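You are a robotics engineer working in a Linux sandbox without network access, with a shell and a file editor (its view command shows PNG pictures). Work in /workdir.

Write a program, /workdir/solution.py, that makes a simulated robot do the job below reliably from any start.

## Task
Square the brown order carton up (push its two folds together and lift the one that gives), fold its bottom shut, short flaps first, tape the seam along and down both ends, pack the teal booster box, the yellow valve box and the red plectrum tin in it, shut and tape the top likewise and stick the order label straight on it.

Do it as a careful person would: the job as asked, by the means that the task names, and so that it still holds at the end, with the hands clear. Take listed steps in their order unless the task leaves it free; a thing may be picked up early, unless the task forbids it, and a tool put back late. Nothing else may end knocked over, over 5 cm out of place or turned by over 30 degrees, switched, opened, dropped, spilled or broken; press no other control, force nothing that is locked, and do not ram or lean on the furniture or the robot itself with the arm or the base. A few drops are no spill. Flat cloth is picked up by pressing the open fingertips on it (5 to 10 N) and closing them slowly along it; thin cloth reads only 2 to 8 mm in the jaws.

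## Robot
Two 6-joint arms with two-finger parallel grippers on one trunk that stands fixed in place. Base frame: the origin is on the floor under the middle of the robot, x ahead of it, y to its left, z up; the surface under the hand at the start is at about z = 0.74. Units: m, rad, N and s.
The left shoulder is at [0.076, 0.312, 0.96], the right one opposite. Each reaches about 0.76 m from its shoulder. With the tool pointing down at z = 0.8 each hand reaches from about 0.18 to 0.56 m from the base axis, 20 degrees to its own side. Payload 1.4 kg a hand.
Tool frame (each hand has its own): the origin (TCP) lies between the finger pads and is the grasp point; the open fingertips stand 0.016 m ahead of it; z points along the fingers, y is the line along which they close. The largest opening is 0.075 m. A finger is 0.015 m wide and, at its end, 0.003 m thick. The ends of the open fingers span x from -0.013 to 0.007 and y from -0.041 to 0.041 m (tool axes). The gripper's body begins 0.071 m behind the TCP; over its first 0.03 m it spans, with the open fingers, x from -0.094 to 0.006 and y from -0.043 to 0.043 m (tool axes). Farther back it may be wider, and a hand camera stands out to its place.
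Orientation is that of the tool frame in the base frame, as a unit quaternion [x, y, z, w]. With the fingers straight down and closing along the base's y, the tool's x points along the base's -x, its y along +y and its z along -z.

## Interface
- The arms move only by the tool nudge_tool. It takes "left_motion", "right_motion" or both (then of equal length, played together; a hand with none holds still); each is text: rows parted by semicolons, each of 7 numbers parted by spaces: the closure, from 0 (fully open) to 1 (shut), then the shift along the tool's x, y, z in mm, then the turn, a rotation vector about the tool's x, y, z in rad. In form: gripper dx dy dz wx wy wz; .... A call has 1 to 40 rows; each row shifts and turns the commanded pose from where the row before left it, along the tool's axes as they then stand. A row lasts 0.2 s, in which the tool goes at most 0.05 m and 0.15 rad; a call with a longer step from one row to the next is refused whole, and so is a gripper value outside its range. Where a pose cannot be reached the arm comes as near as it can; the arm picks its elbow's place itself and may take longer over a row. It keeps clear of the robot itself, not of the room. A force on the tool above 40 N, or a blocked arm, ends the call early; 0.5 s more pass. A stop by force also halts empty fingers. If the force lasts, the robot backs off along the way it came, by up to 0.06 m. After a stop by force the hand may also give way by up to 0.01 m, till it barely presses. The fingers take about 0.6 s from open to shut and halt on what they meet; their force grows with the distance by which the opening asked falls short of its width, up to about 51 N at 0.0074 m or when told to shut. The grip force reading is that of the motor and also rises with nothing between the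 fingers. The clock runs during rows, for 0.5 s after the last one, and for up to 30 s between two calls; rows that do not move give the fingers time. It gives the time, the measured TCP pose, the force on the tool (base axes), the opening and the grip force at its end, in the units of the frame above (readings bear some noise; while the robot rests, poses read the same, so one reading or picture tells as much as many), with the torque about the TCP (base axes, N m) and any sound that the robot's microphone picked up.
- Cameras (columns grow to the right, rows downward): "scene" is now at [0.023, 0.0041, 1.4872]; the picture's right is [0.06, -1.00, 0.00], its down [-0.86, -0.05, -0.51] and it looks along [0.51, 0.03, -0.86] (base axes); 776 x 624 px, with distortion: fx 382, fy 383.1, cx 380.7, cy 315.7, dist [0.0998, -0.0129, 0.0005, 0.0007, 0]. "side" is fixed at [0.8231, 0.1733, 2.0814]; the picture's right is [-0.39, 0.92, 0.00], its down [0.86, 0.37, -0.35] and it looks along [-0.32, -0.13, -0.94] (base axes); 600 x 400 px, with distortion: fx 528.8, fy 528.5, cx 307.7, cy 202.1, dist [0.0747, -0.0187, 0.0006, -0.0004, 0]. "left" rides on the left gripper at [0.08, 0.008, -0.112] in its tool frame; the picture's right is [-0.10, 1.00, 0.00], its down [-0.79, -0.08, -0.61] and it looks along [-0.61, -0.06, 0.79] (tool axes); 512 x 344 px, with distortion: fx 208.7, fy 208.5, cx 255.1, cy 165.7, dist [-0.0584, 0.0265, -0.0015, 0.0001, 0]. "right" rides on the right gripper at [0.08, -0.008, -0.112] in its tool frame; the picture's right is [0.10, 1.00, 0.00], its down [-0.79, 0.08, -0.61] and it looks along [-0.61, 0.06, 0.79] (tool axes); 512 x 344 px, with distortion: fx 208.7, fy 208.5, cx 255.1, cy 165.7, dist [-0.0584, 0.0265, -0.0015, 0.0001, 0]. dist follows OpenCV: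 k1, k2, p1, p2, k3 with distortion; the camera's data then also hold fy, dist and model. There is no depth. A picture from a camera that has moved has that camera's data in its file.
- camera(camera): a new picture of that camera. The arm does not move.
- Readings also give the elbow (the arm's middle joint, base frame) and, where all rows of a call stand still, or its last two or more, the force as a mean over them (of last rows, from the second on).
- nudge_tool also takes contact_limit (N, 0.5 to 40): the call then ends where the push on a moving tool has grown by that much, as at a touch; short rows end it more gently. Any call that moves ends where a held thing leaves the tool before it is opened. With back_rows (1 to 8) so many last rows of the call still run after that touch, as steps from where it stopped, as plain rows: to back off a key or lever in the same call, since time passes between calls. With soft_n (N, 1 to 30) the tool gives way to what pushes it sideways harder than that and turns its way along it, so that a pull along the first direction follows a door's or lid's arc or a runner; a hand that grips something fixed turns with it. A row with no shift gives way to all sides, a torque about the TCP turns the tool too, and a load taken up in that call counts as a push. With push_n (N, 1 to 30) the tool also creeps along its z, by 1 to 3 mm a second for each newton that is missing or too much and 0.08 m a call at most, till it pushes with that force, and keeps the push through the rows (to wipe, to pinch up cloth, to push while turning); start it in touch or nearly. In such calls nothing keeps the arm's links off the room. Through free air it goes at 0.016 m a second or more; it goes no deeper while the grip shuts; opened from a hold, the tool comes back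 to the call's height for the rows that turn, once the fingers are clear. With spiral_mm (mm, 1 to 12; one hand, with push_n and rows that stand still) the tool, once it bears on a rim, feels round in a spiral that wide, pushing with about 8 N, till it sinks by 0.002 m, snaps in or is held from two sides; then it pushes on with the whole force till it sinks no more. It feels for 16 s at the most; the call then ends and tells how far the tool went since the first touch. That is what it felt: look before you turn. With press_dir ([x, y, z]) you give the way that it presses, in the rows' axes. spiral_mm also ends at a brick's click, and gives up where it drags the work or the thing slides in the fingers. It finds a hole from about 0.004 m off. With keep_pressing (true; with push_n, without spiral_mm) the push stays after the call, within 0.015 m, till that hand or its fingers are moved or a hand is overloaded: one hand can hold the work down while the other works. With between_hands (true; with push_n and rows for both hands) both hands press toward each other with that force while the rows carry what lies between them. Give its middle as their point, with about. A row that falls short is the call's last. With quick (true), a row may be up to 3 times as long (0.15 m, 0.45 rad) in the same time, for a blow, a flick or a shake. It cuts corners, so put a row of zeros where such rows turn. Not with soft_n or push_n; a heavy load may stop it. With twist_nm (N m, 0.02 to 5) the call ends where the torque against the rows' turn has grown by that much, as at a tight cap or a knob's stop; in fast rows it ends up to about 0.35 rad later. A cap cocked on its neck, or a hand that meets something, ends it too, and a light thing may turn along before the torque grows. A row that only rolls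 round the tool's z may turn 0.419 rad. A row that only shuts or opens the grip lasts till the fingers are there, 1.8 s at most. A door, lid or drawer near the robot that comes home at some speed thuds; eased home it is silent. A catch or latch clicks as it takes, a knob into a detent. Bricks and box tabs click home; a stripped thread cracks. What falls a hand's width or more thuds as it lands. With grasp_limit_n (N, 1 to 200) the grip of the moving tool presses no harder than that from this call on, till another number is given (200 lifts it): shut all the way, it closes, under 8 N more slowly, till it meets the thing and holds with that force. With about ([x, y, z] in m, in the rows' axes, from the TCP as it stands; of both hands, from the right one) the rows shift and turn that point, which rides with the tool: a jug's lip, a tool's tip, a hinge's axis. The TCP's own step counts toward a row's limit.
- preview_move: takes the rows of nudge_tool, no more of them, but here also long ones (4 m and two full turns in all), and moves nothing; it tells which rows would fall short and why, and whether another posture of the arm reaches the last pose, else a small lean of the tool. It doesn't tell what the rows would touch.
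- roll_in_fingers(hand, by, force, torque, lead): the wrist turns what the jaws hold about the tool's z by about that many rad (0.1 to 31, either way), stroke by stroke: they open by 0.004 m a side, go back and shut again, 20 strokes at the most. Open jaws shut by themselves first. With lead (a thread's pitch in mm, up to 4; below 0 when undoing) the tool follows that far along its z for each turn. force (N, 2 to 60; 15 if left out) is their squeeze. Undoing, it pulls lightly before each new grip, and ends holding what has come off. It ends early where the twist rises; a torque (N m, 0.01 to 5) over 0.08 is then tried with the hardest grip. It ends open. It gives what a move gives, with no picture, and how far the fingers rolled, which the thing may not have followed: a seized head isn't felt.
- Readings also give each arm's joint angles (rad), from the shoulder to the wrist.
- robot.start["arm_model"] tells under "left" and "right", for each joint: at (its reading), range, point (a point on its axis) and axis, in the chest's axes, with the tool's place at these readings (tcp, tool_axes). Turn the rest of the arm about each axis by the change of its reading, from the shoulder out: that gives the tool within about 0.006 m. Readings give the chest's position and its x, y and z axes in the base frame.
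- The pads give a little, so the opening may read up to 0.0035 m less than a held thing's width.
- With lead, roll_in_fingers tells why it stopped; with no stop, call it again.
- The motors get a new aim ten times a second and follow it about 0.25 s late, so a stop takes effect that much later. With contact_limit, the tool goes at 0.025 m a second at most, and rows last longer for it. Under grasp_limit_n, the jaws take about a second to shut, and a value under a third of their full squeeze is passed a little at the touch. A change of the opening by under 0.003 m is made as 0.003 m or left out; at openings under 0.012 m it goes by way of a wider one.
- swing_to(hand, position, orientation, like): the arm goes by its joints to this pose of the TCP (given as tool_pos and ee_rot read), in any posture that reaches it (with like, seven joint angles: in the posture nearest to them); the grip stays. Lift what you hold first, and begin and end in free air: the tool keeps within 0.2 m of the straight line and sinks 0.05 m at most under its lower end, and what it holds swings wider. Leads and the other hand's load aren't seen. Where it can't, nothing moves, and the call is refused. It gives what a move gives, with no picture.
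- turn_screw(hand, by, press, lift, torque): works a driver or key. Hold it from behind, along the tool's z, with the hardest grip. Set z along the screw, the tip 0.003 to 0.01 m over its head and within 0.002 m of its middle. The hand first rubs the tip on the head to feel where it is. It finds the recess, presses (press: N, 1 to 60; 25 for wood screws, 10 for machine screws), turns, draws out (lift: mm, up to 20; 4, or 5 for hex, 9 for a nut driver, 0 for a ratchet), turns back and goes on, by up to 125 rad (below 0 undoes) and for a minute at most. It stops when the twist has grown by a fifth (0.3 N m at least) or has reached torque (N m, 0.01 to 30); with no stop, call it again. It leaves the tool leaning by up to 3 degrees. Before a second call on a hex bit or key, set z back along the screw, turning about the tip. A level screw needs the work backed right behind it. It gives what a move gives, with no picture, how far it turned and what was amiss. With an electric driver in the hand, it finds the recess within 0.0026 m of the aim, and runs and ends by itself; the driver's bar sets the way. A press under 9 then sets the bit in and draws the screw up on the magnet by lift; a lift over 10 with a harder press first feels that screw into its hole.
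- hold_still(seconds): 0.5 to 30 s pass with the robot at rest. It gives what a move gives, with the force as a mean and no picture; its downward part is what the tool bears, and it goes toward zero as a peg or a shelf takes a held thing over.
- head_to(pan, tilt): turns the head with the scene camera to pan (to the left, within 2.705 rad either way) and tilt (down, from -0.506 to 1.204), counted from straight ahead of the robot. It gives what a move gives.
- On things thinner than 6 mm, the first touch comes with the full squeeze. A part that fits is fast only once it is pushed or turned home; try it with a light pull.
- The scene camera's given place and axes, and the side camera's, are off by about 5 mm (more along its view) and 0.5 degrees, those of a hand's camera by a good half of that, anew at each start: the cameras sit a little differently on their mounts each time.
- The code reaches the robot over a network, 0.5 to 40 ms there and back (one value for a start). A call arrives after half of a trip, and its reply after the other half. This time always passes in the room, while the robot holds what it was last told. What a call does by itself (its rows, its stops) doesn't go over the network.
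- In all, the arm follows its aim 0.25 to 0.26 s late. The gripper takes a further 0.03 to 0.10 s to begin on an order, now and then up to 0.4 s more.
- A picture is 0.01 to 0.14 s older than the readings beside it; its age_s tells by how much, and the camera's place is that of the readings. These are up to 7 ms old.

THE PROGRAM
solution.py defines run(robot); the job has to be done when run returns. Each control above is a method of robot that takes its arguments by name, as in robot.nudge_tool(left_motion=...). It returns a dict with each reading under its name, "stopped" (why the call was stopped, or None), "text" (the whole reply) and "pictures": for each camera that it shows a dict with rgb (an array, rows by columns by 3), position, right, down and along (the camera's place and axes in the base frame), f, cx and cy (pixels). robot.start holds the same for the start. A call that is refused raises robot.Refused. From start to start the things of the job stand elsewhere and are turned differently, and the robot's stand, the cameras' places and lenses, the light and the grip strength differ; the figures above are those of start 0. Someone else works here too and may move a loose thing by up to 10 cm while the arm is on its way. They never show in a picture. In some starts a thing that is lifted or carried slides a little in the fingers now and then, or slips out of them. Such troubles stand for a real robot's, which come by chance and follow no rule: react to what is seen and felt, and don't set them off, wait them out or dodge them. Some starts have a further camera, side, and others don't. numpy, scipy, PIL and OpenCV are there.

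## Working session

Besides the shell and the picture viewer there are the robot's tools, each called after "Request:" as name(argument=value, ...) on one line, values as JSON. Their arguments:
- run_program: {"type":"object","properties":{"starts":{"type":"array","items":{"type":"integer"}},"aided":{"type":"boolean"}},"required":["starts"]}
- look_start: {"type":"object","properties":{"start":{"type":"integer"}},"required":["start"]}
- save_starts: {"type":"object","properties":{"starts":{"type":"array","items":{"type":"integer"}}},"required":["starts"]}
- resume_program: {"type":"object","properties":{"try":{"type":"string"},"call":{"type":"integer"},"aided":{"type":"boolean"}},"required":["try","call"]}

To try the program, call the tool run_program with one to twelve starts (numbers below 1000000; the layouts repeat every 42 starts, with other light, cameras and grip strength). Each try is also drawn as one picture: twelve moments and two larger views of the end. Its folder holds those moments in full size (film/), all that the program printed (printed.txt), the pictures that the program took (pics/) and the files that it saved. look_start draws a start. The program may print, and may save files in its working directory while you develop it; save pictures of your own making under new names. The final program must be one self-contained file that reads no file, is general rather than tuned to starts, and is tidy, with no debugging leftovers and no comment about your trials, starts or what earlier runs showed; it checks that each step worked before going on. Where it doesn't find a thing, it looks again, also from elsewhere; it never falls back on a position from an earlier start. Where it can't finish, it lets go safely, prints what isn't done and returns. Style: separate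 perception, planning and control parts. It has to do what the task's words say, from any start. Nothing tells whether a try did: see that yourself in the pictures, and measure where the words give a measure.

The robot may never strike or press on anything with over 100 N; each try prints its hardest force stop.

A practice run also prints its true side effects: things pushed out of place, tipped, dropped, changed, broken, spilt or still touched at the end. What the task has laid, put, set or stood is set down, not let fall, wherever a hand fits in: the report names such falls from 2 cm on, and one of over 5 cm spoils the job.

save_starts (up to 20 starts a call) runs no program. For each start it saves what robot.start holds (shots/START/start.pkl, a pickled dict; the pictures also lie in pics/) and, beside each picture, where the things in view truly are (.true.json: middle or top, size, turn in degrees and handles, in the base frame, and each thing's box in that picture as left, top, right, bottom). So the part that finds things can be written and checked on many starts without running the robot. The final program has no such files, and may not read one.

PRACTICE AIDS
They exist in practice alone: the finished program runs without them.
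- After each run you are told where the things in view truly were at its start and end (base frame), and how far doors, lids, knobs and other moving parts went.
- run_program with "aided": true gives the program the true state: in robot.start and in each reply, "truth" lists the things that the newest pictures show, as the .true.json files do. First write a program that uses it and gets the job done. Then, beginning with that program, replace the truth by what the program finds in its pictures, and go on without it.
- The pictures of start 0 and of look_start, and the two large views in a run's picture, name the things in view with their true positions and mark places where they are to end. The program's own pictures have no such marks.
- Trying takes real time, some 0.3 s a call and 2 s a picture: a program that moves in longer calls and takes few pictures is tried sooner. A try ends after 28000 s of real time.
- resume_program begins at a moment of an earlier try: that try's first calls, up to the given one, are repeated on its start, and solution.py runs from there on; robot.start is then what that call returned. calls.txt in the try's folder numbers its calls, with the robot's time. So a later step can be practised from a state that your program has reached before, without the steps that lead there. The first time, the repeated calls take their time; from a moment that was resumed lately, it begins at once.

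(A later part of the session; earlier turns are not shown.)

```bash
cd /workdir; wc dev/*.py; cat dev/steps.py
```

```text
    52    230   3750 dev/aid.py
   452   2308  18265 dev/core.py
   291   1574  11898 dev/core_v1.py
    88    356   4759 dev/dry.py
    32     66   1605 dev/e1.py
    21     53   1420 dev/e10.py
    14     32    615 dev/e11.py
    30     68   1598 dev/e12.py
    42    119   2479 dev/e13.py
    18     44   1038 dev/e14.py
    29     76   2052 dev/e15.py
    21     77   1444 dev/e16.py
    34     99   2093 dev/e17.py
    17     56   1101 dev/e18.py
    22     63   1187 dev/e19.py
    36     80   2079 dev/e2.py
    30     82   1660 dev/e20.py
    29     71   1528 dev/e21.py
    19     46    942 dev/e22.py
    23     53   1704 dev/e23.py
    16     51   1182 dev/e24.py
    21     58   1398 dev/e25.py
    10     20    470 dev/e26.py
    52    110   3084 dev/e27.py
    25     65   1406 dev/e28.py
    25     53   1677 dev/e29.py
    14     33    751 dev/e3.py
    32     85   2131 dev/e30.py
    29     72   1918 dev/e31.py
    26     98   1566 dev/e32.py
    17     59   1299 dev/e33.py
    18     67   1172 dev/e34.py
    30    123   1796 dev/e35.py
    42    145   3176 dev/e36.py
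    10     29    608 dev/e37.py
    15     36    941 dev/e38.py
    22     58   1331 dev/e39.py
    14     34    705 dev/e4.py
    11     22    579 dev/e5.py
    22     94   1779 dev/e6.py
     3      6    178 dev/e7.py
    14     45    882 dev/e8.py
    18     48   1176 dev/e9.py
     5     25    377 dev/ed.py
   162    792   8064 dev/eyes.py
    84    432   4347 dev/eyes_true.py
    16     65   1009 dev/fric.py
   145    590   9002 dev/hooks.py
    27     61   1498 dev/kin.py
    10     34    609 dev/lg.py
    10     35    753 dev/lg2.py
    14     60    924 dev/lg3.py
    89    264   4374 dev/lib0.py
   173    587   9745 dev/lib1.py
    15    124   1409 dev/lint.py
    22     90   1132 dev/mk.py
    21     95   1113 dev/mk2.py
    17     98   1182 dev/mk3.py
    17     63    935 dev/mont.py
   393   3010  21269 dev/moves.py
   110    810   5876 dev/plan.py
    46     97   2388 dev/s1.py
    18     49    934 dev/s2.py
    15     38    716 dev/s3.py
    10     26    597 dev/s4.py
   577   2532  29522 dev/steps.py
    12     40    536 dev/stiff.py
    12     30    611 dev/stiff2.py
    26    245   1674 dev/things.py
   449   3106  24648 dev/vision.py
    35    128   2451 dev/vt.py
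    24     76   1640 dev/x1.py
    28    136   2050 dev/x2.py
    29     97   1908 dev/x3.py
    15     39   1083 dev/x4.py
    24     74   1446 dev/x5.py
  4436  20912 240244 total


# ======================================================================================
# Control
# ======================================================================================
class Job:
    """Each step looks, plans, acts and checks its result. One that fails its check is begun anew."""
    TRIES = 5

    def __init__(self, robot):
        self.arms = Arms(robot)
        self.eyes = Eyes(robot, self.arms)
        self.room = self.spot = self.crosswise = self.parking = None
        self.carton = self.flaps = self.gun = self.gun_home = self.gun_grip = None
        self.level, self.lifted = BOTTOM_UP, set()
        self.crease, self.squeeze = 0.0007, 23                       # where (m, upward) and how hard (N) the right fold is pushed

    def steps(self):
        def shutting(end):
            return [('folding the short flaps of the ' + end, self.fold_short_flaps),
                    ('folding the long flaps of the ' + end, self.fold_long_flaps), ('taping the ' + end, self.tape)]

        return [('finding the things', self.survey), ('squaring the carton up', self.square_up),
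                ('standing the carton on end', self.stand_up), *shutting('bottom'), ('turning the carton over', self.turn_over),
                *[('packing the ' + name, functools.partial(self.pack, name)) for name in Packing.PLACES], *shutting('top'),
                ('putting the tape gun back', self.put_gun_back), ('sticking the label on', self.stick_label)]

    def attempt(self, step):
        for tries_left in reversed(range(self.TRIES)):
            try:
                return step()
            except Failed as trouble:
                say('RETRY', self.arms.state['t'], trouble)
                self.let_go()
                if not tries_left:
                    raise

    def let_go(self):
        """Lifts both hands clear from wherever they are, and lays the gun down if it is still held."""
        arms = self.arms
        arms.relax()
        if self.gun_grip is not None and arms.width('right') < 0.012:
            self.gun_grip, arms.load['right'] = None, NO_LOAD
        free = HANDS if self.gun_grip is None else ('left',)
        with contextlib.suppress(Failed):
            arms.opening.update({h: min(JAWS, arms.width(h) + 0.015) for h in free})
            arms.move(rest=3, **{h: arms.pose(h) for h in HANDS})
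        for hand in HANDS:
            with contextlib.suppress(Failed):
                T, point = arms.pose(hand), NAIL if hand in free else at(inv(self.gun_grip), ROLLER)
                above = shifted(T, max(0.0, CLEAR - at(T, point)[2]) * Z)
                arms.move(step=0.02, **{hand: pose(above[:3, 3], eased(hand, above[:3, 3], T[:3, :3], ZERO))})
        with contextlib.suppress(Failed):
            self.withdraw(*free)
            if self.gun_grip is not None:
                self.park_gun()

    def withdraw(self, *hands):
        self.arms.relax()
        self.arms.swing(**{h: resting(h) for h in hands or HANDS})
        for hand in hands or HANDS:
            if not near(self.arms.pose(hand), resting(hand), 0.012, 4):
                say('lost aim', hand, apart(self.arms.pose(hand), resting(hand)))
                self.arms.find_aim(hand)

    def approach_carton(self, **goals):
        check(self.arms.swing(**goals), 'the hands cannot get to the carton')
        check(not self.eyes.carton_has_moved(), 'the carton was moved')

    def look_at_carton(self, expected=None):
        self.carton, self.flaps = self.eyes.carton(self.level, yaw_of(self.carton if expected is None else expected))

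    def survey(self):
        self.withdraw()
        self.eyes.calibrate_head()
        self.gun_home = self.gun = self.eyes.gun()
        self.room = self.eyes.room(self.gun).plus(at(self.eyes.label(), FEEDER_OUTLINE))
        self.spot = plan_work_spot(self.crowded_room())
        self.crosswise = plan_crosswise(self.crowded_room(), self.spot)
        self.parking = plan_parking(self.room, self.gun_home, self.spot)
        say('spot', self.spot[:2, 3], yaw_of(self.spot), 'crosswise', self.crosswise[:2, 3], yaw_of(self.crosswise))
        for hand in HANDS:
            with contextlib.suppress(Failed):
                self.attempt(functools.partial(self.calibrate, hand))

    def calibrate(self, hand):
        """The hand looks at the flat carton from all sides, which tells how its arm's readings are off."""
        before, sights = self.eyes.tube()[0], []
        for posture in SIGHTING:
            self.arms.swing(**{hand: forward(hand, posture)})
            self.arms.wait(0.5)
            sights.append(self.eyes.sight(hand))
        self.withdraw(hand)
        check(near(self.eyes.tube()[0], before, 0.004, 1.5), 'the carton was moved')
        self.arms.correct(hand, self.eyes.misreading(hand, sights))

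    def crowded_room(self):
        return self.room.plus(at(self.gun, GUN_OUTLINE))

    # ---------------------------------------------------------------- setting the carton up
    def drag(self, target, spots, pull, press):
        arms, drag = self.arms, Drag(self.carton, target, spots)
        arms.opening.update(left=0, right=0)
        self.approach_carton(**drag.goals(0, up=0.07))
        arms.both([drag.goals(0, up=0.012)], step=0.02)
        arms.both([drag.goals(0, press=2), drag.goals(0, press)], step=0.008)
        arms.both([drag.goals(done, press, pull) for done in np.linspace(0, 1, 7)], step=0.01, rest=1)
        arms.both([drag.goals(1, press=3), drag.goals(1, up=0.01), drag.goals(1, up=0.07)], step=0.02)
        self.withdraw()

    def straighten_blank(self):
        for _ in range(3):
            target = plan_blank_spot(self.crowded_room(), self.carton)
            if near(self.carton, target, 0.008, 3):
                return
            self.drag(target, {'left': np.array([-0.05, 0, 0.0105]), 'right': np.array([0.19, 0, 0.0135])}, 1.8, 5)
            self.carton, _ = self.eyes.tube()

    def push_folds(self, plan, stages, rise):
        """Tells how far apart the two hands end."""
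        for angle, force in stages:
            self.arms.opening['right'] = plan.opening(angle)
            self.arms.both([plan.push(angle, force, rise)], step=0.008, rest=1)
            peek(angle)
        return np.linalg.norm(self.arms.tip('right', plan.pad(angle)) - self.arms.tip('left', plan.STOP))

    def meet_right_fold(self, plan):
        """Feels the table, and brings the fingertip to the fold at the height of its crease. Tells how much too high it is read."""
        arms = self.arms
        arms.move(left=plan.stop(press=1, back=0.014), right=plan.beside(2, plan.AWAY, -0.008, press=2.5), step=0.008, rest=1)
        rise = aim = arms.miss('right', plan.pad(0))[2] + self.crease
        arms.move(left=plan.stop(3, 4), right=plan.beside(2, plan.AWAY, aim), step=0.008)
        for _ in range(5):
            arms.move(right=[plan.beside(2, 0.016, aim), plan.beside(2, 0, aim)], step=0.004, rest=1)
            too_high = arms.miss('right', plan.pad(0))[2] + aim - rise
            say('too high', too_high)
            if abs(too_high) < 0.0013:
                break
            aim -= 0.8 * too_high
        return rise

    def raise_tube(self, plan, angle):
        """Pushes the folds together and lifts the right one. Pushed too high, the fingertip slips over the fold;
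        pushed too low, the carton does not give."""
        arms = self.arms
        arms.opening.update(left=0, right=plan.opening(angle))
        self.approach_carton(left=plan.stop(back=0.014, up=0.09), right=plan.beside(angle, plan.AWAY, 0.09))
        arms.move(left=plan.stop(back=0.014, up=0.015), right=plan.beside(angle, plan.AWAY, 0.012), step=0.02)
        if angle > plan.FLAT:
            arms.move(left=[plan.stop(press=1, back=0.014), plan.stop(3, 4)], right=plan.beside(angle, 0.02, -0.004), step=0.008)
            self.push_folds(plan, [(angle, 3)] + [stage for stage in plan.give + plan.RAISE if stage[0] > angle], -0.004)
            return
        rise = self.meet_right_fold(plan)
        for stage in plan.START:
            span = self.push_folds(plan, [stage], rise)
            if span < 0.335:
                say('rise', rise, 'span', span)
                self.crease -= 0.002
                raise Failed('the fingertip slipped over the fold')
        shrunk = span - self.push_folds(plan, plan.give, rise)
        say('rise', rise, 'span', span, 'shrunk', shrunk)
        if shrunk < 0.005:
            self.push_folds(plan, plan.START[::-1], rise)
            arms.move(left=[plan.stop(2, 2), plan.stop(back=0.012, up=0.004)],
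                      right=[plan.beside(2, 0.004, rise), plan.beside(2, 0.018, rise)], step=0.01)
            self.crease, self.squeeze = self.crease + 0.0015, 26
            raise Failed('the flat carton does not open')
        self.push_folds(plan, plan.RAISE, rise)

    def square_up(self):
        arms = self.arms
        self.carton, angle = self.eyes.tube()
        if angle <= Squaring.FLAT:
            self.straighten_blank()
        plan = Squaring(self.carton, self.squeeze)
        self.raise_tube(plan, min(angle, 75))
        arms.move(left=plan.stop(3, 4), right=plan.straddle(90, press=2), step=0.008)
        peek('straddle')
        shift = plan_shift(self.crowded_room(), self.carton, self.spot)
        if shift:
            say('shift', shift)
            arms.move(left=plan.stop(2, up=0.015), step=0.01)
            plan = Squaring(self.carton @ pose(shift * X), self.squeeze)
            arms.move(left=plan.stop(4, up=0.015), right=plan.straddle(90), step=0.01)
        arms.move(right=plan.straddle(95, press=6), step=0.01)
        arms.move(left=[plan.stop(back=0.02, up=0.025), plan.stop(back=0.14, up=0.2)])
        arms.move(right=[plan.straddle(angle, press=5) for angle in (110, 125, 135)], step=0.01)
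        peek('over')
        arms.wait(9)
        arms.move(right=[plan.straddle(angle, torque=0.1).shifted(0.012 * Z) for angle in (125, 110, 95)], step=0.01)
        arms.shift(right=0.05 * (Z + plan.along), step=0.02)
        self.withdraw()
        self.carton, angle = self.eyes.tube()
        check(angle > 78, 'the carton did not stay square')

    def stand_up(self):
        arms = self.arms
        if self.eyes.carton_stands():
            return self.look_at_carton(self.crosswise)
        self.carton, _ = self.eyes.tube()
        tube, end = self.carton, shifted(self.crosswise, 0.01 * X)
        before = shifted(standing_up(tube, end, 0, -0.012, 35), -0.038 * tube[:3, 1])
        arms.opening['right'] = JAWS
        self.approach_carton(right=shifted(before, 0.06 * Z))
        arms.move(right=[before, standing_up(tube, end, 0, -0.012)], step=0.015)
        arms.opening['right'] = 0
        arms.move(right=standing_up(tube, end, 0, 0), step=0.004, rest=2)
        say('width', arms.width('right'))
        peek('pinch', 'right')
        check(arms.width('right') > PINCHED, 'the hand missed the flap')
        arms.move(right=[standing_up(tube, end, done, 0.015) for done in np.linspace(0.1, 1, 10)], step=0.025, spin=0.1)
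        arms.move(right=standing_up(tube, end, 1, -0.004), step=0.008)
        arms.jaws(right=0.04)
        arms.shift(right=0.055 * Z, step=0.015)
        self.withdraw('right')
        self.look_at_carton(self.crosswise)

    def turn_carton(self, target, *within):
        """By the flap, with the left hand. What a small move is seen to miss is allowed for in the next."""
        arms, lift, aim = self.arms, 0.003 * Z * (self.level == BOTTOM_UP), target
        self.look_at_carton()
        for _ in range(3):
            if near(self.carton, target, *within):
                return
            small = near(self.carton, target, 0.04, 15)
            way = [flap_pinch(blend(self.carton, aim, done), self.level) for done in np.linspace(0, 1, 8)]
            arms.opening['left'] = 0.05
            self.approach_carton(left=shifted(way[0], 0.08 * Z))
            arms.move(left=way[0], step=0.015)
            arms.jaws(left=0, rest=2)
            check(arms.width('left') > PINCHED, 'the hand missed the flap')
            arms.move(left=[shifted(T, lift) for T in way], step=0.02, spin=0.08)
            arms.strive(left=way[-1], rounds=2)
            peek('turned')
            arms.relax()
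            arms.jaws(left=0.05)
            arms.shift(left=0.08 * Z)
            self.withdraw('left')
            self.look_at_carton(target)
            if small and near(self.carton, target, 0.04, 15):
                aim = target @ inv(self.carton) @ aim
< truncated lines 320-357 >
...th(100, 5), plan.both(140, 6)], step=0.01)
        peek('deep')
        arms.wait(8)
        arms.both([plan.both(90, off=0.005), plan.both(70, off=0.05)], step=0.015)
        arms.move(**plan.clear())
        self.withdraw()
        self.turn_carton(self.spot, 0.015, 5)
        check(min(self.flaps['ends'].values()) > 55, 'a short flap did not stay folded')

    def fold_long_flaps(self):
        for hand in ('right', 'left'):
            self.slide_carton(self.spot, 0.04, 12)
            if self.flaps['flanks'][hand] < 40:
                self.fold_long_flap(hand)
                self.look_at_carton()
                check(self.flaps['flanks'][hand] > 40, 'a long flap did not stay folded')

    def feel_walls(self, plan):
        """The fingertips are not quite where they are read: clasping the carton tells by how much."""
        self.arms.both([plan.walls(off=0.02)], step=0.02)
        self.arms.both([plan.walls(4, off=-0.006)], step=0.008, rest=2)
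        for hand in HANDS:
            plan.play[hand] += self.arms.miss(hand) @ plan.inward[hand] + 0.006
        say('play', *plan.play.values())

    def fold_long_flap(self, hand):
        arms, plan = self.arms, LongFlap(self.carton, self.level, hand, self.flaps['flanks'][other_hand(hand)])
        arms.opening.update(plan.openings)
        self.approach_carton(**plan.clear())
        self.feel_walls(plan)
        arms.both([plan.walls(off=0.014), plan.goals(0, off=0.014), plan.goals(0, 1)], step=0.012)
        shift = 0.0
        for angle, force in plan.PUSHES:
            arms.both([plan.goals(angle, force, shift=shift)], step=0.008, rest=1)
            shift = arms.miss(plan.other) @ plan.inward[hand]
            fpeek(angle, plan)
            if np.linalg.norm(arms.miss(hand)) > 0.025:
                arms.both([plan.goals(0, off=0.02), plan.clear()], step=0.015)
                raise Failed('a long flap is stuck')
        arms.wait(9)
        arms.both([plan.goals(65, off=0.005, shift=shift), plan.goals(35, off=0.03)], step=0.015)
        arms.move(**plan.clear())
        self.withdraw()

    # ---------------------------------------------------------------- the tape gun
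    def take_gun(self, grip):
        arms = self.arms
        self.gun = self.eyes.gun()
        arms.opening['right'] = 0.06
        arms.swing(right=shifted(self.gun @ grip, 0.09 * Z))
        seen = self.eyes.gun_at_hand(self.gun)
        arms.move(right=[shifted(seen @ grip, 0.04 * Z), seen @ grip], step=0.02, rest=1)
        arms.jaws(right=0, rest=2)
        say('width', arms.width('right'))
        check(0.018 < arms.width('right') < 0.028, 'the hand missed the tape gun')
        self.gun_grip, arms.load['right'] = grip, (GUN_WEIGHT, at(inv(grip), GUN_BALANCE))

    def lay_gun(self, target):
        arms, tool = self.arms, target @ self.gun_grip
        arms.move(right=shifted(tool, 0.025 * Z), step=0.02, spin=0.08)
        arms.move(right=tool, step=0.008)
        self.gun, self.gun_grip, arms.load['right'] = target, None, NO_LOAD
        arms.move(right=tool, rest=1)
        arms.jaws(right=0.06)
        arms.shift(right=0.1 * Z)
        self.withdraw('right')
        self.gun = self.eyes.gun()

    def move_gun(self, target):
        self.take_gun(CARRY)
        self.arms.move(right=shifted(self.arms.goal['right'].T, 0.025 * Z), step=0.015)
        self.lay_gun(target)

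    def park_gun(self):
        self.arms.swing(right=shifted(self.parking @ self.gun_grip, self.level * Z), step=0.025)
        self.lay_gun(self.parking)

    def put_gun_back(self):
        self.move_gun(self.gun_home)
        check(near(self.gun, self.gun_home, 0.03, 15), 'the tape gun is not back in its place')

    def roll(self, lane, *stages):
        """Moves the roller on, steers it back towards the seam, and tells its s and z."""
        self.arms.move(right=[lane.gun(*stage) for stage in stages], step=0.008, spin=0.05, rest=1)
        s, z, aside = lane.roller(self.arms.pose('right'))
        lane.drift = np.clip(lane.drift + 0.5 * aside, -0.015, 0.015)
        gpeek('%.3f %.3f' % stages[-1][:2], lane)
        check(abs(s - stages[-1][0]) < 0.04, 'the tape gun is stuck')
        return s, z

    def tape_far_end(self, lane):
        """Up the wall and over the rim. The roller must not leave the card for long, so it feels its way over."""
        self.roll(lane, (-lane.WALL - 0.025, 0.0, 3), (-lane.WALL - 0.025, -lane.tail, 3))
        s, _ = self.roll(lane, (-lane.WALL, -lane.tail, 2, 2), (-lane.WALL, -lane.tail, 2, 6))
        lane.ahead = s + lane.WALL - 6 * lane.FLEX
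        say('ahead', lane.ahead)
        self.roll(lane, (-lane.WALL, 0.02 - lane.tail, 2, 6, 1))
        self.arms.sounds.clear()
        self.roll(lane, (-lane.WALL, -0.014, 2, 5, 1))
        for z in np.arange(-0.004, 0.045, 0.003):
            s, height = self.roll(lane, (-lane.WALL + np.clip(0.6 * z, 0, 0.01), z, 2, 1.6))
            if s > -END + 0.007:
                break
        s = min(s, -END + 0.009)
        self.roll(lane, (s + 0.002, height, 3, 0.4, -3), (s + 0.012, lane.TOP, 4, 0, -5))
        self.roll(lane, (-0.035, lane.TOP, 8, 0, -6))

    def feel_top(self, lane):
        """The gun is not quite where it is read. Touching the carton beside the seam tells its height."""
        self.arms.move(right=[lane.gun(-0.085, z, 3, 0, up, 0.06) for z, up in ((0.04, 0), (0.022, 0))], step=0.015)
        self.arms.move(right=lane.gun(-0.085, lane.TOP - 0.006, 3, 0, -4, 0.06), step=0.006, rest=2)
        gpeek('top', lane)
        lane.higher = lane.roller(self.arms.pose('right'))[1] - lane.TOP
        say('higher', lane.higher)
        self.arms.move(right=[lane.gun(-0.085, 0.04, 3, aside=0.06), lane.gun(-0.15, 0.04, 3)], step=0.015, rest=2)

    def sight_gun(self, lane, shape, z):
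        """With the roller's height known, the head sees where the gun is. That changes as it leans."""
        tool = self.arms.pose('right')
        lane.grip = inv(self.eyes.held_gun(tool @ inv(lane.grip), shape, lane.place(0, z)[2])) @ tool
        lane.ahead = lane.higher = 0.0

    def tape_near_end(self, lane):
        """Over the rim, leaning so that the blade stays clear, and down the wall."""
        self.roll(lane, (0.005, lane.TOP, 24, 0, -6))
        self.roll(lane, (0.035, lane.TOP, 38, 0, -6))
        self.roll(lane, (0.06, lane.TOP, 48, 0, -6))
        with contextlib.suppress(Failed):
            self.sight_gun(lane, TAPE_ROLL, lane.TOP - 0.002)
        self.roll(lane, (0.075, lane.TOP, 49, 0, -6))
        _, z = self.roll(lane, (0.09, lane.TOP, 49, 0, -5))
        lane.higher += z - lane.TOP + 2 * lane.FLEX
        for ahead in np.arange(0.1, END + 0.04, 0.005):
            s, z = self.roll(lane, (ahead, lane.TOP, 50, 0, -4))
            if z < 0:
                break
        lane.ahead += s - lane.WALL
        self.roll(lane, (lane.WALL, -0.008, 53, -1, -1.5), (lane.WALL, -0.014, 54, -4.5, -1))
        self.roll(lane, (lane.WALL, -0.035, 54, -5.5, -1))
        self.roll(lane, (lane.WALL, -lane.tail - 0.005, 54, -5.5, -1))

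    def cut_tape(self, lane):
        """Raising the gun brings its blade against the tape."""
        self.arms.sounds.clear()
        for lean in (44, 37, 30, 22):
            self.roll(lane, (lane.WALL, -lane.tail - 0.005, lean, -4))
            if 'snap' in self.arms.sounds:
                break
        self.arms.move(right=lane.gun(lane.WALL + 0.025, -lane.tail, 32), step=0.012)

    def tape(self):
        arms = self.arms
        if not near(self.gun, self.parking, 0.04, 10):
            self.move_gun(self.parking)
        self.slide_carton(self.spot, 0.022, 4)
        self.take_gun(TAPING)
        lane = Lane(self.carton, self.level)
        arms.move(right=shifted(arms.goal['right'].T, (self.level + 0.03) * Z), step=0.02)
        arms.opening['left'] = 0.065
        self.approach_carton(left=lane.over_both_flaps(0.08), right=lane.gun(-0.16, 0.03, 20, aside=0.12), step=0.025)
        arms.move(left=[lane.over_both_flaps(0.035, 4), lane.over_both_flaps(0.015, 10), lane.over_both_flaps(0, 16)], step=0.008)
        self.feel_top(lane)
        self.sight_gun(lane, GUN, lane.roller(arms.pose('right'))[1])
        self.tape_far_end(lane)
        taken = 'rip' in arms.sounds
        arms.move(left=[lane.over_both_flaps(0, 8), lane.over_both_flaps(0.015), lane.over_both_flaps(0.025, aside=-0.03)], step=0.01)
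        arms.opening['left'] = 0
        arms.move(left=[lane.over_both_flaps(0.03, aside=-0.11), lane.beside_the_tape(0.03)])
        arms.move(left=[lane.beside_the_tape(0.005), lane.beside_the_tape(0, 18)], step=0.01)
        self.tape_near_end(lane)
        whole = taken and 'snap' not in arms.sounds
        self.cut_tape(lane)
        arms.move(left=[lane.beside_the_tape(0), lane.beside_the_tape(0.04), lane.beside_the_tape(0.07).shifted(-0.08 * lane.across)], step=0.02)
        self.withdraw('left')
        arms.move(right=[lane.gun(lane.WALL + 0.025, 0.05, 25), lane.gun(-0.03, 0.06, 25, aside=0.13)], step=0.02)
        self.park_gun()
        self.look_at_carton()
        check(whole, 'the tape tore')
        check(self.eyes.seam_is_taped(self.carton, self.level), 'the tape does not cover the seam')

    # ---------------------------------------------------------------- turning over and packing
    def turn_over(self):
        arms = self.arms
        if not self.eyes.carton_is_upright(yaw_of(self.carton)):
            self.look_at_carton()
            plan = Flip(self.carton)
            arms.opening.update(left=0, right=0)
            self.approach_carton(**plan.clear(plan.RISE[0][0]))
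            arms.both([plan.walls(off=0.04)], step=0.02)
            self.feel_walls(plan)
            for s, z in plan.RISE:
                arms.both([plan.clasp(s, z, 4.5)], step=0.008, rest=1)
                peek('rise')
            arms.wait(1.5)
            for s, z in plan.SINK:
                arms.both([plan.clasp(s, z, 4.5)], step=0.008, rest=1)
                peek('sink')
            arms.both([plan.clasp(*plan.SINK[-1], off=0.03)], step=0.012)
            arms.both([plan.clear(plan.SINK[-1][0])])
            self.withdraw()
            check(self.eyes.carton_is_upright(yaw_of(self.carton)), 'the carton did not swing round')
        self.level = UPRIGHT
        self.look_at_carton()

    def plan_item(self, name):
        """Makes room for the left hand beside the item. None if the item is no longer outside the carton."""
        self.look_at_carton()
        try:
            item = self.eyes.item(name, self.gun, *[self.carton] * (name in self.lifted))
        except Failed:
            if name in self.lifted:
                return None
            raise
        self.turn_carton(plan_packing(self.crowded_room(), name, item, self.carton).C, 0.012, 5)
        return plan_packing(self.room, name, self.eyes.item(name, self.gun), self.carton, movable=False)

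    def pack(self, name):
        arms, plan = self.arms, self.plan_item(name)
        if plan is None:
            return
        arms.opening['left'] = min(JAWS, plan.size[1] + 0.028)
        arms.swing(left=plan.raised(Room.FURNITURE + 0.03))
        arms.move(left=shifted(plan.pick, 0.06 * Z), step=0.02, rest=1)
        plan.item = self.eyes.item_at_hand(name, plan.item)
        way = plan.way_in()
        arms.move(left=[shifted(plan.pick, 0.035 * Z), plan.pick], step=0.012, rest=1)
        arms.jaws(left=0, rest=2)
        width = arms.width('left')
        say(name, 'width', width, 'tilt', plan.tilt, plan.manner, arms.miss('left'))
        check(abs(width - plan.size[1:]).min() < 0.007, 'the hand missed the ' + name)
        self.lifted.add(name)
        arms.load['left'] = (1.0, plan.held[:3, 3])
        try:
            arms.move(left=shifted(plan.pick, 0.06 * Z), step=0.015)
            arms.move(left=plan.raised(way[0][2, 3]))
            self.approach_carton(left=way[0])
            arms.move(left=way[1:3], step=0.02)
            arms.move(left=way[3:], step=0.01, rest=1)
            peek('down')
        except Failed:
            if arms.width('left') > width - 0.01:
                self.take_back(plan, way[0][2, 3])
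            raise
        finally:
            arms.load['left'] = NO_LOAD
        arms.jaws(left=width + 0.012, rest=2)
        arms.move(left=way[-2:1:-1], step=0.02, rest=1)
        inside = self.eyes.item_is_inside(name, self.carton)
        ipeek()
        arms.move(left=way[1::-1], step=0.02)
        self.withdraw('left')
        check(inside, 'the %s is not in the carton' % name)

    def take_back(self, plan, height):
        """Sets the held item down where it came from."""
        T = self.arms.pose('left')
        self.arms.move(left=shifted(T, (height - T[2, 3]) * Z), step=0.02)
        self.arms.swing(left=plan.raised(height))
        self.arms.move(left=[shifted(plan.pick, 0.05 * Z), plan.pick], step=0.015)

    # ---------------------------------------------------------------- the label
    def stick_label(self):
        arms, label = self.arms, self.eyes.label()
        self.look_at_carton()
        plan = plan_labelling(self.crowded_room(), label, self.carton)
        say('plan', plan.C[:2, 3], yaw_of(plan.C), plan.roll, plan.swivel, plan.cost())
        for _ in range(2):
            if not near(self.carton, plan.C, 0.012, 4):
                top = UPRIGHT + BOARD / 2
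                self.drag(plan.C, {'left': np.array([-0.07, 0.05, top]), 'right': np.array([0.05, -0.05, top])}, 2.5, 7)
                self.look_at_carton(plan.C)
        plan.C, way = self.carton, plan.way_to_pinch()
        arms.opening.update(left=0, right=0.04)
        arms.swing(right=way[0])
        arms.move(right=way[1], step=0.012, rest=1)
        plan.label = pose(self.eyes.label_at_hand(label)[:3, 3], label[:3, :3])
        arms.strive(right=plan.pinch(), within=0.002, rounds=2)
        arms.jaws(right=0, rest=2)
        peek('pinch')
        say('width', arms.width('right'))
        arms.move(right=[plan.pinch(*stage) for stage in plan.PEEL], step=0.006)
        arms.relax()
        check(self.eyes.label_is_gone(plan.label), 'the hand missed the label')
        arms.swing(right=plan.lay(42, 0.04), step=0.02)
        ipeek('right')
        ipeek('scene')
        arms.move(right=[plan.lay(slope) for slope in (42, 30, 18, 8, 4)], step=0.006, rest=1)
        arms.swing(left=plan.press(0.01, up=0.05))
        arms.move(left=[plan.press(0.01, up=0.01), plan.press(0.01, 6)], step=0.01, rest=1)
        arms.jaws(right=0.012, rest=2)
        arms.move(right=plan.lay(4, 0.012, 0.04), step=0.005)
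        arms.move(right=plan.lay(4, 0.08, 0.06))
        self.withdraw('right')
        arms.move(left=[plan.press(along, 5) for along in (0.05, -0.055)], step=0.012, rest=1)
        arms.move(left=[plan.press(-0.055), plan.press(-0.055, up=0.07)])
        self.withdraw()
        ipeek('scene')
        self.look_at_carton()
        check(abs(yaw_of(self.eyes.label_on(self.carton))) < 10, 'the label is not straight')
```

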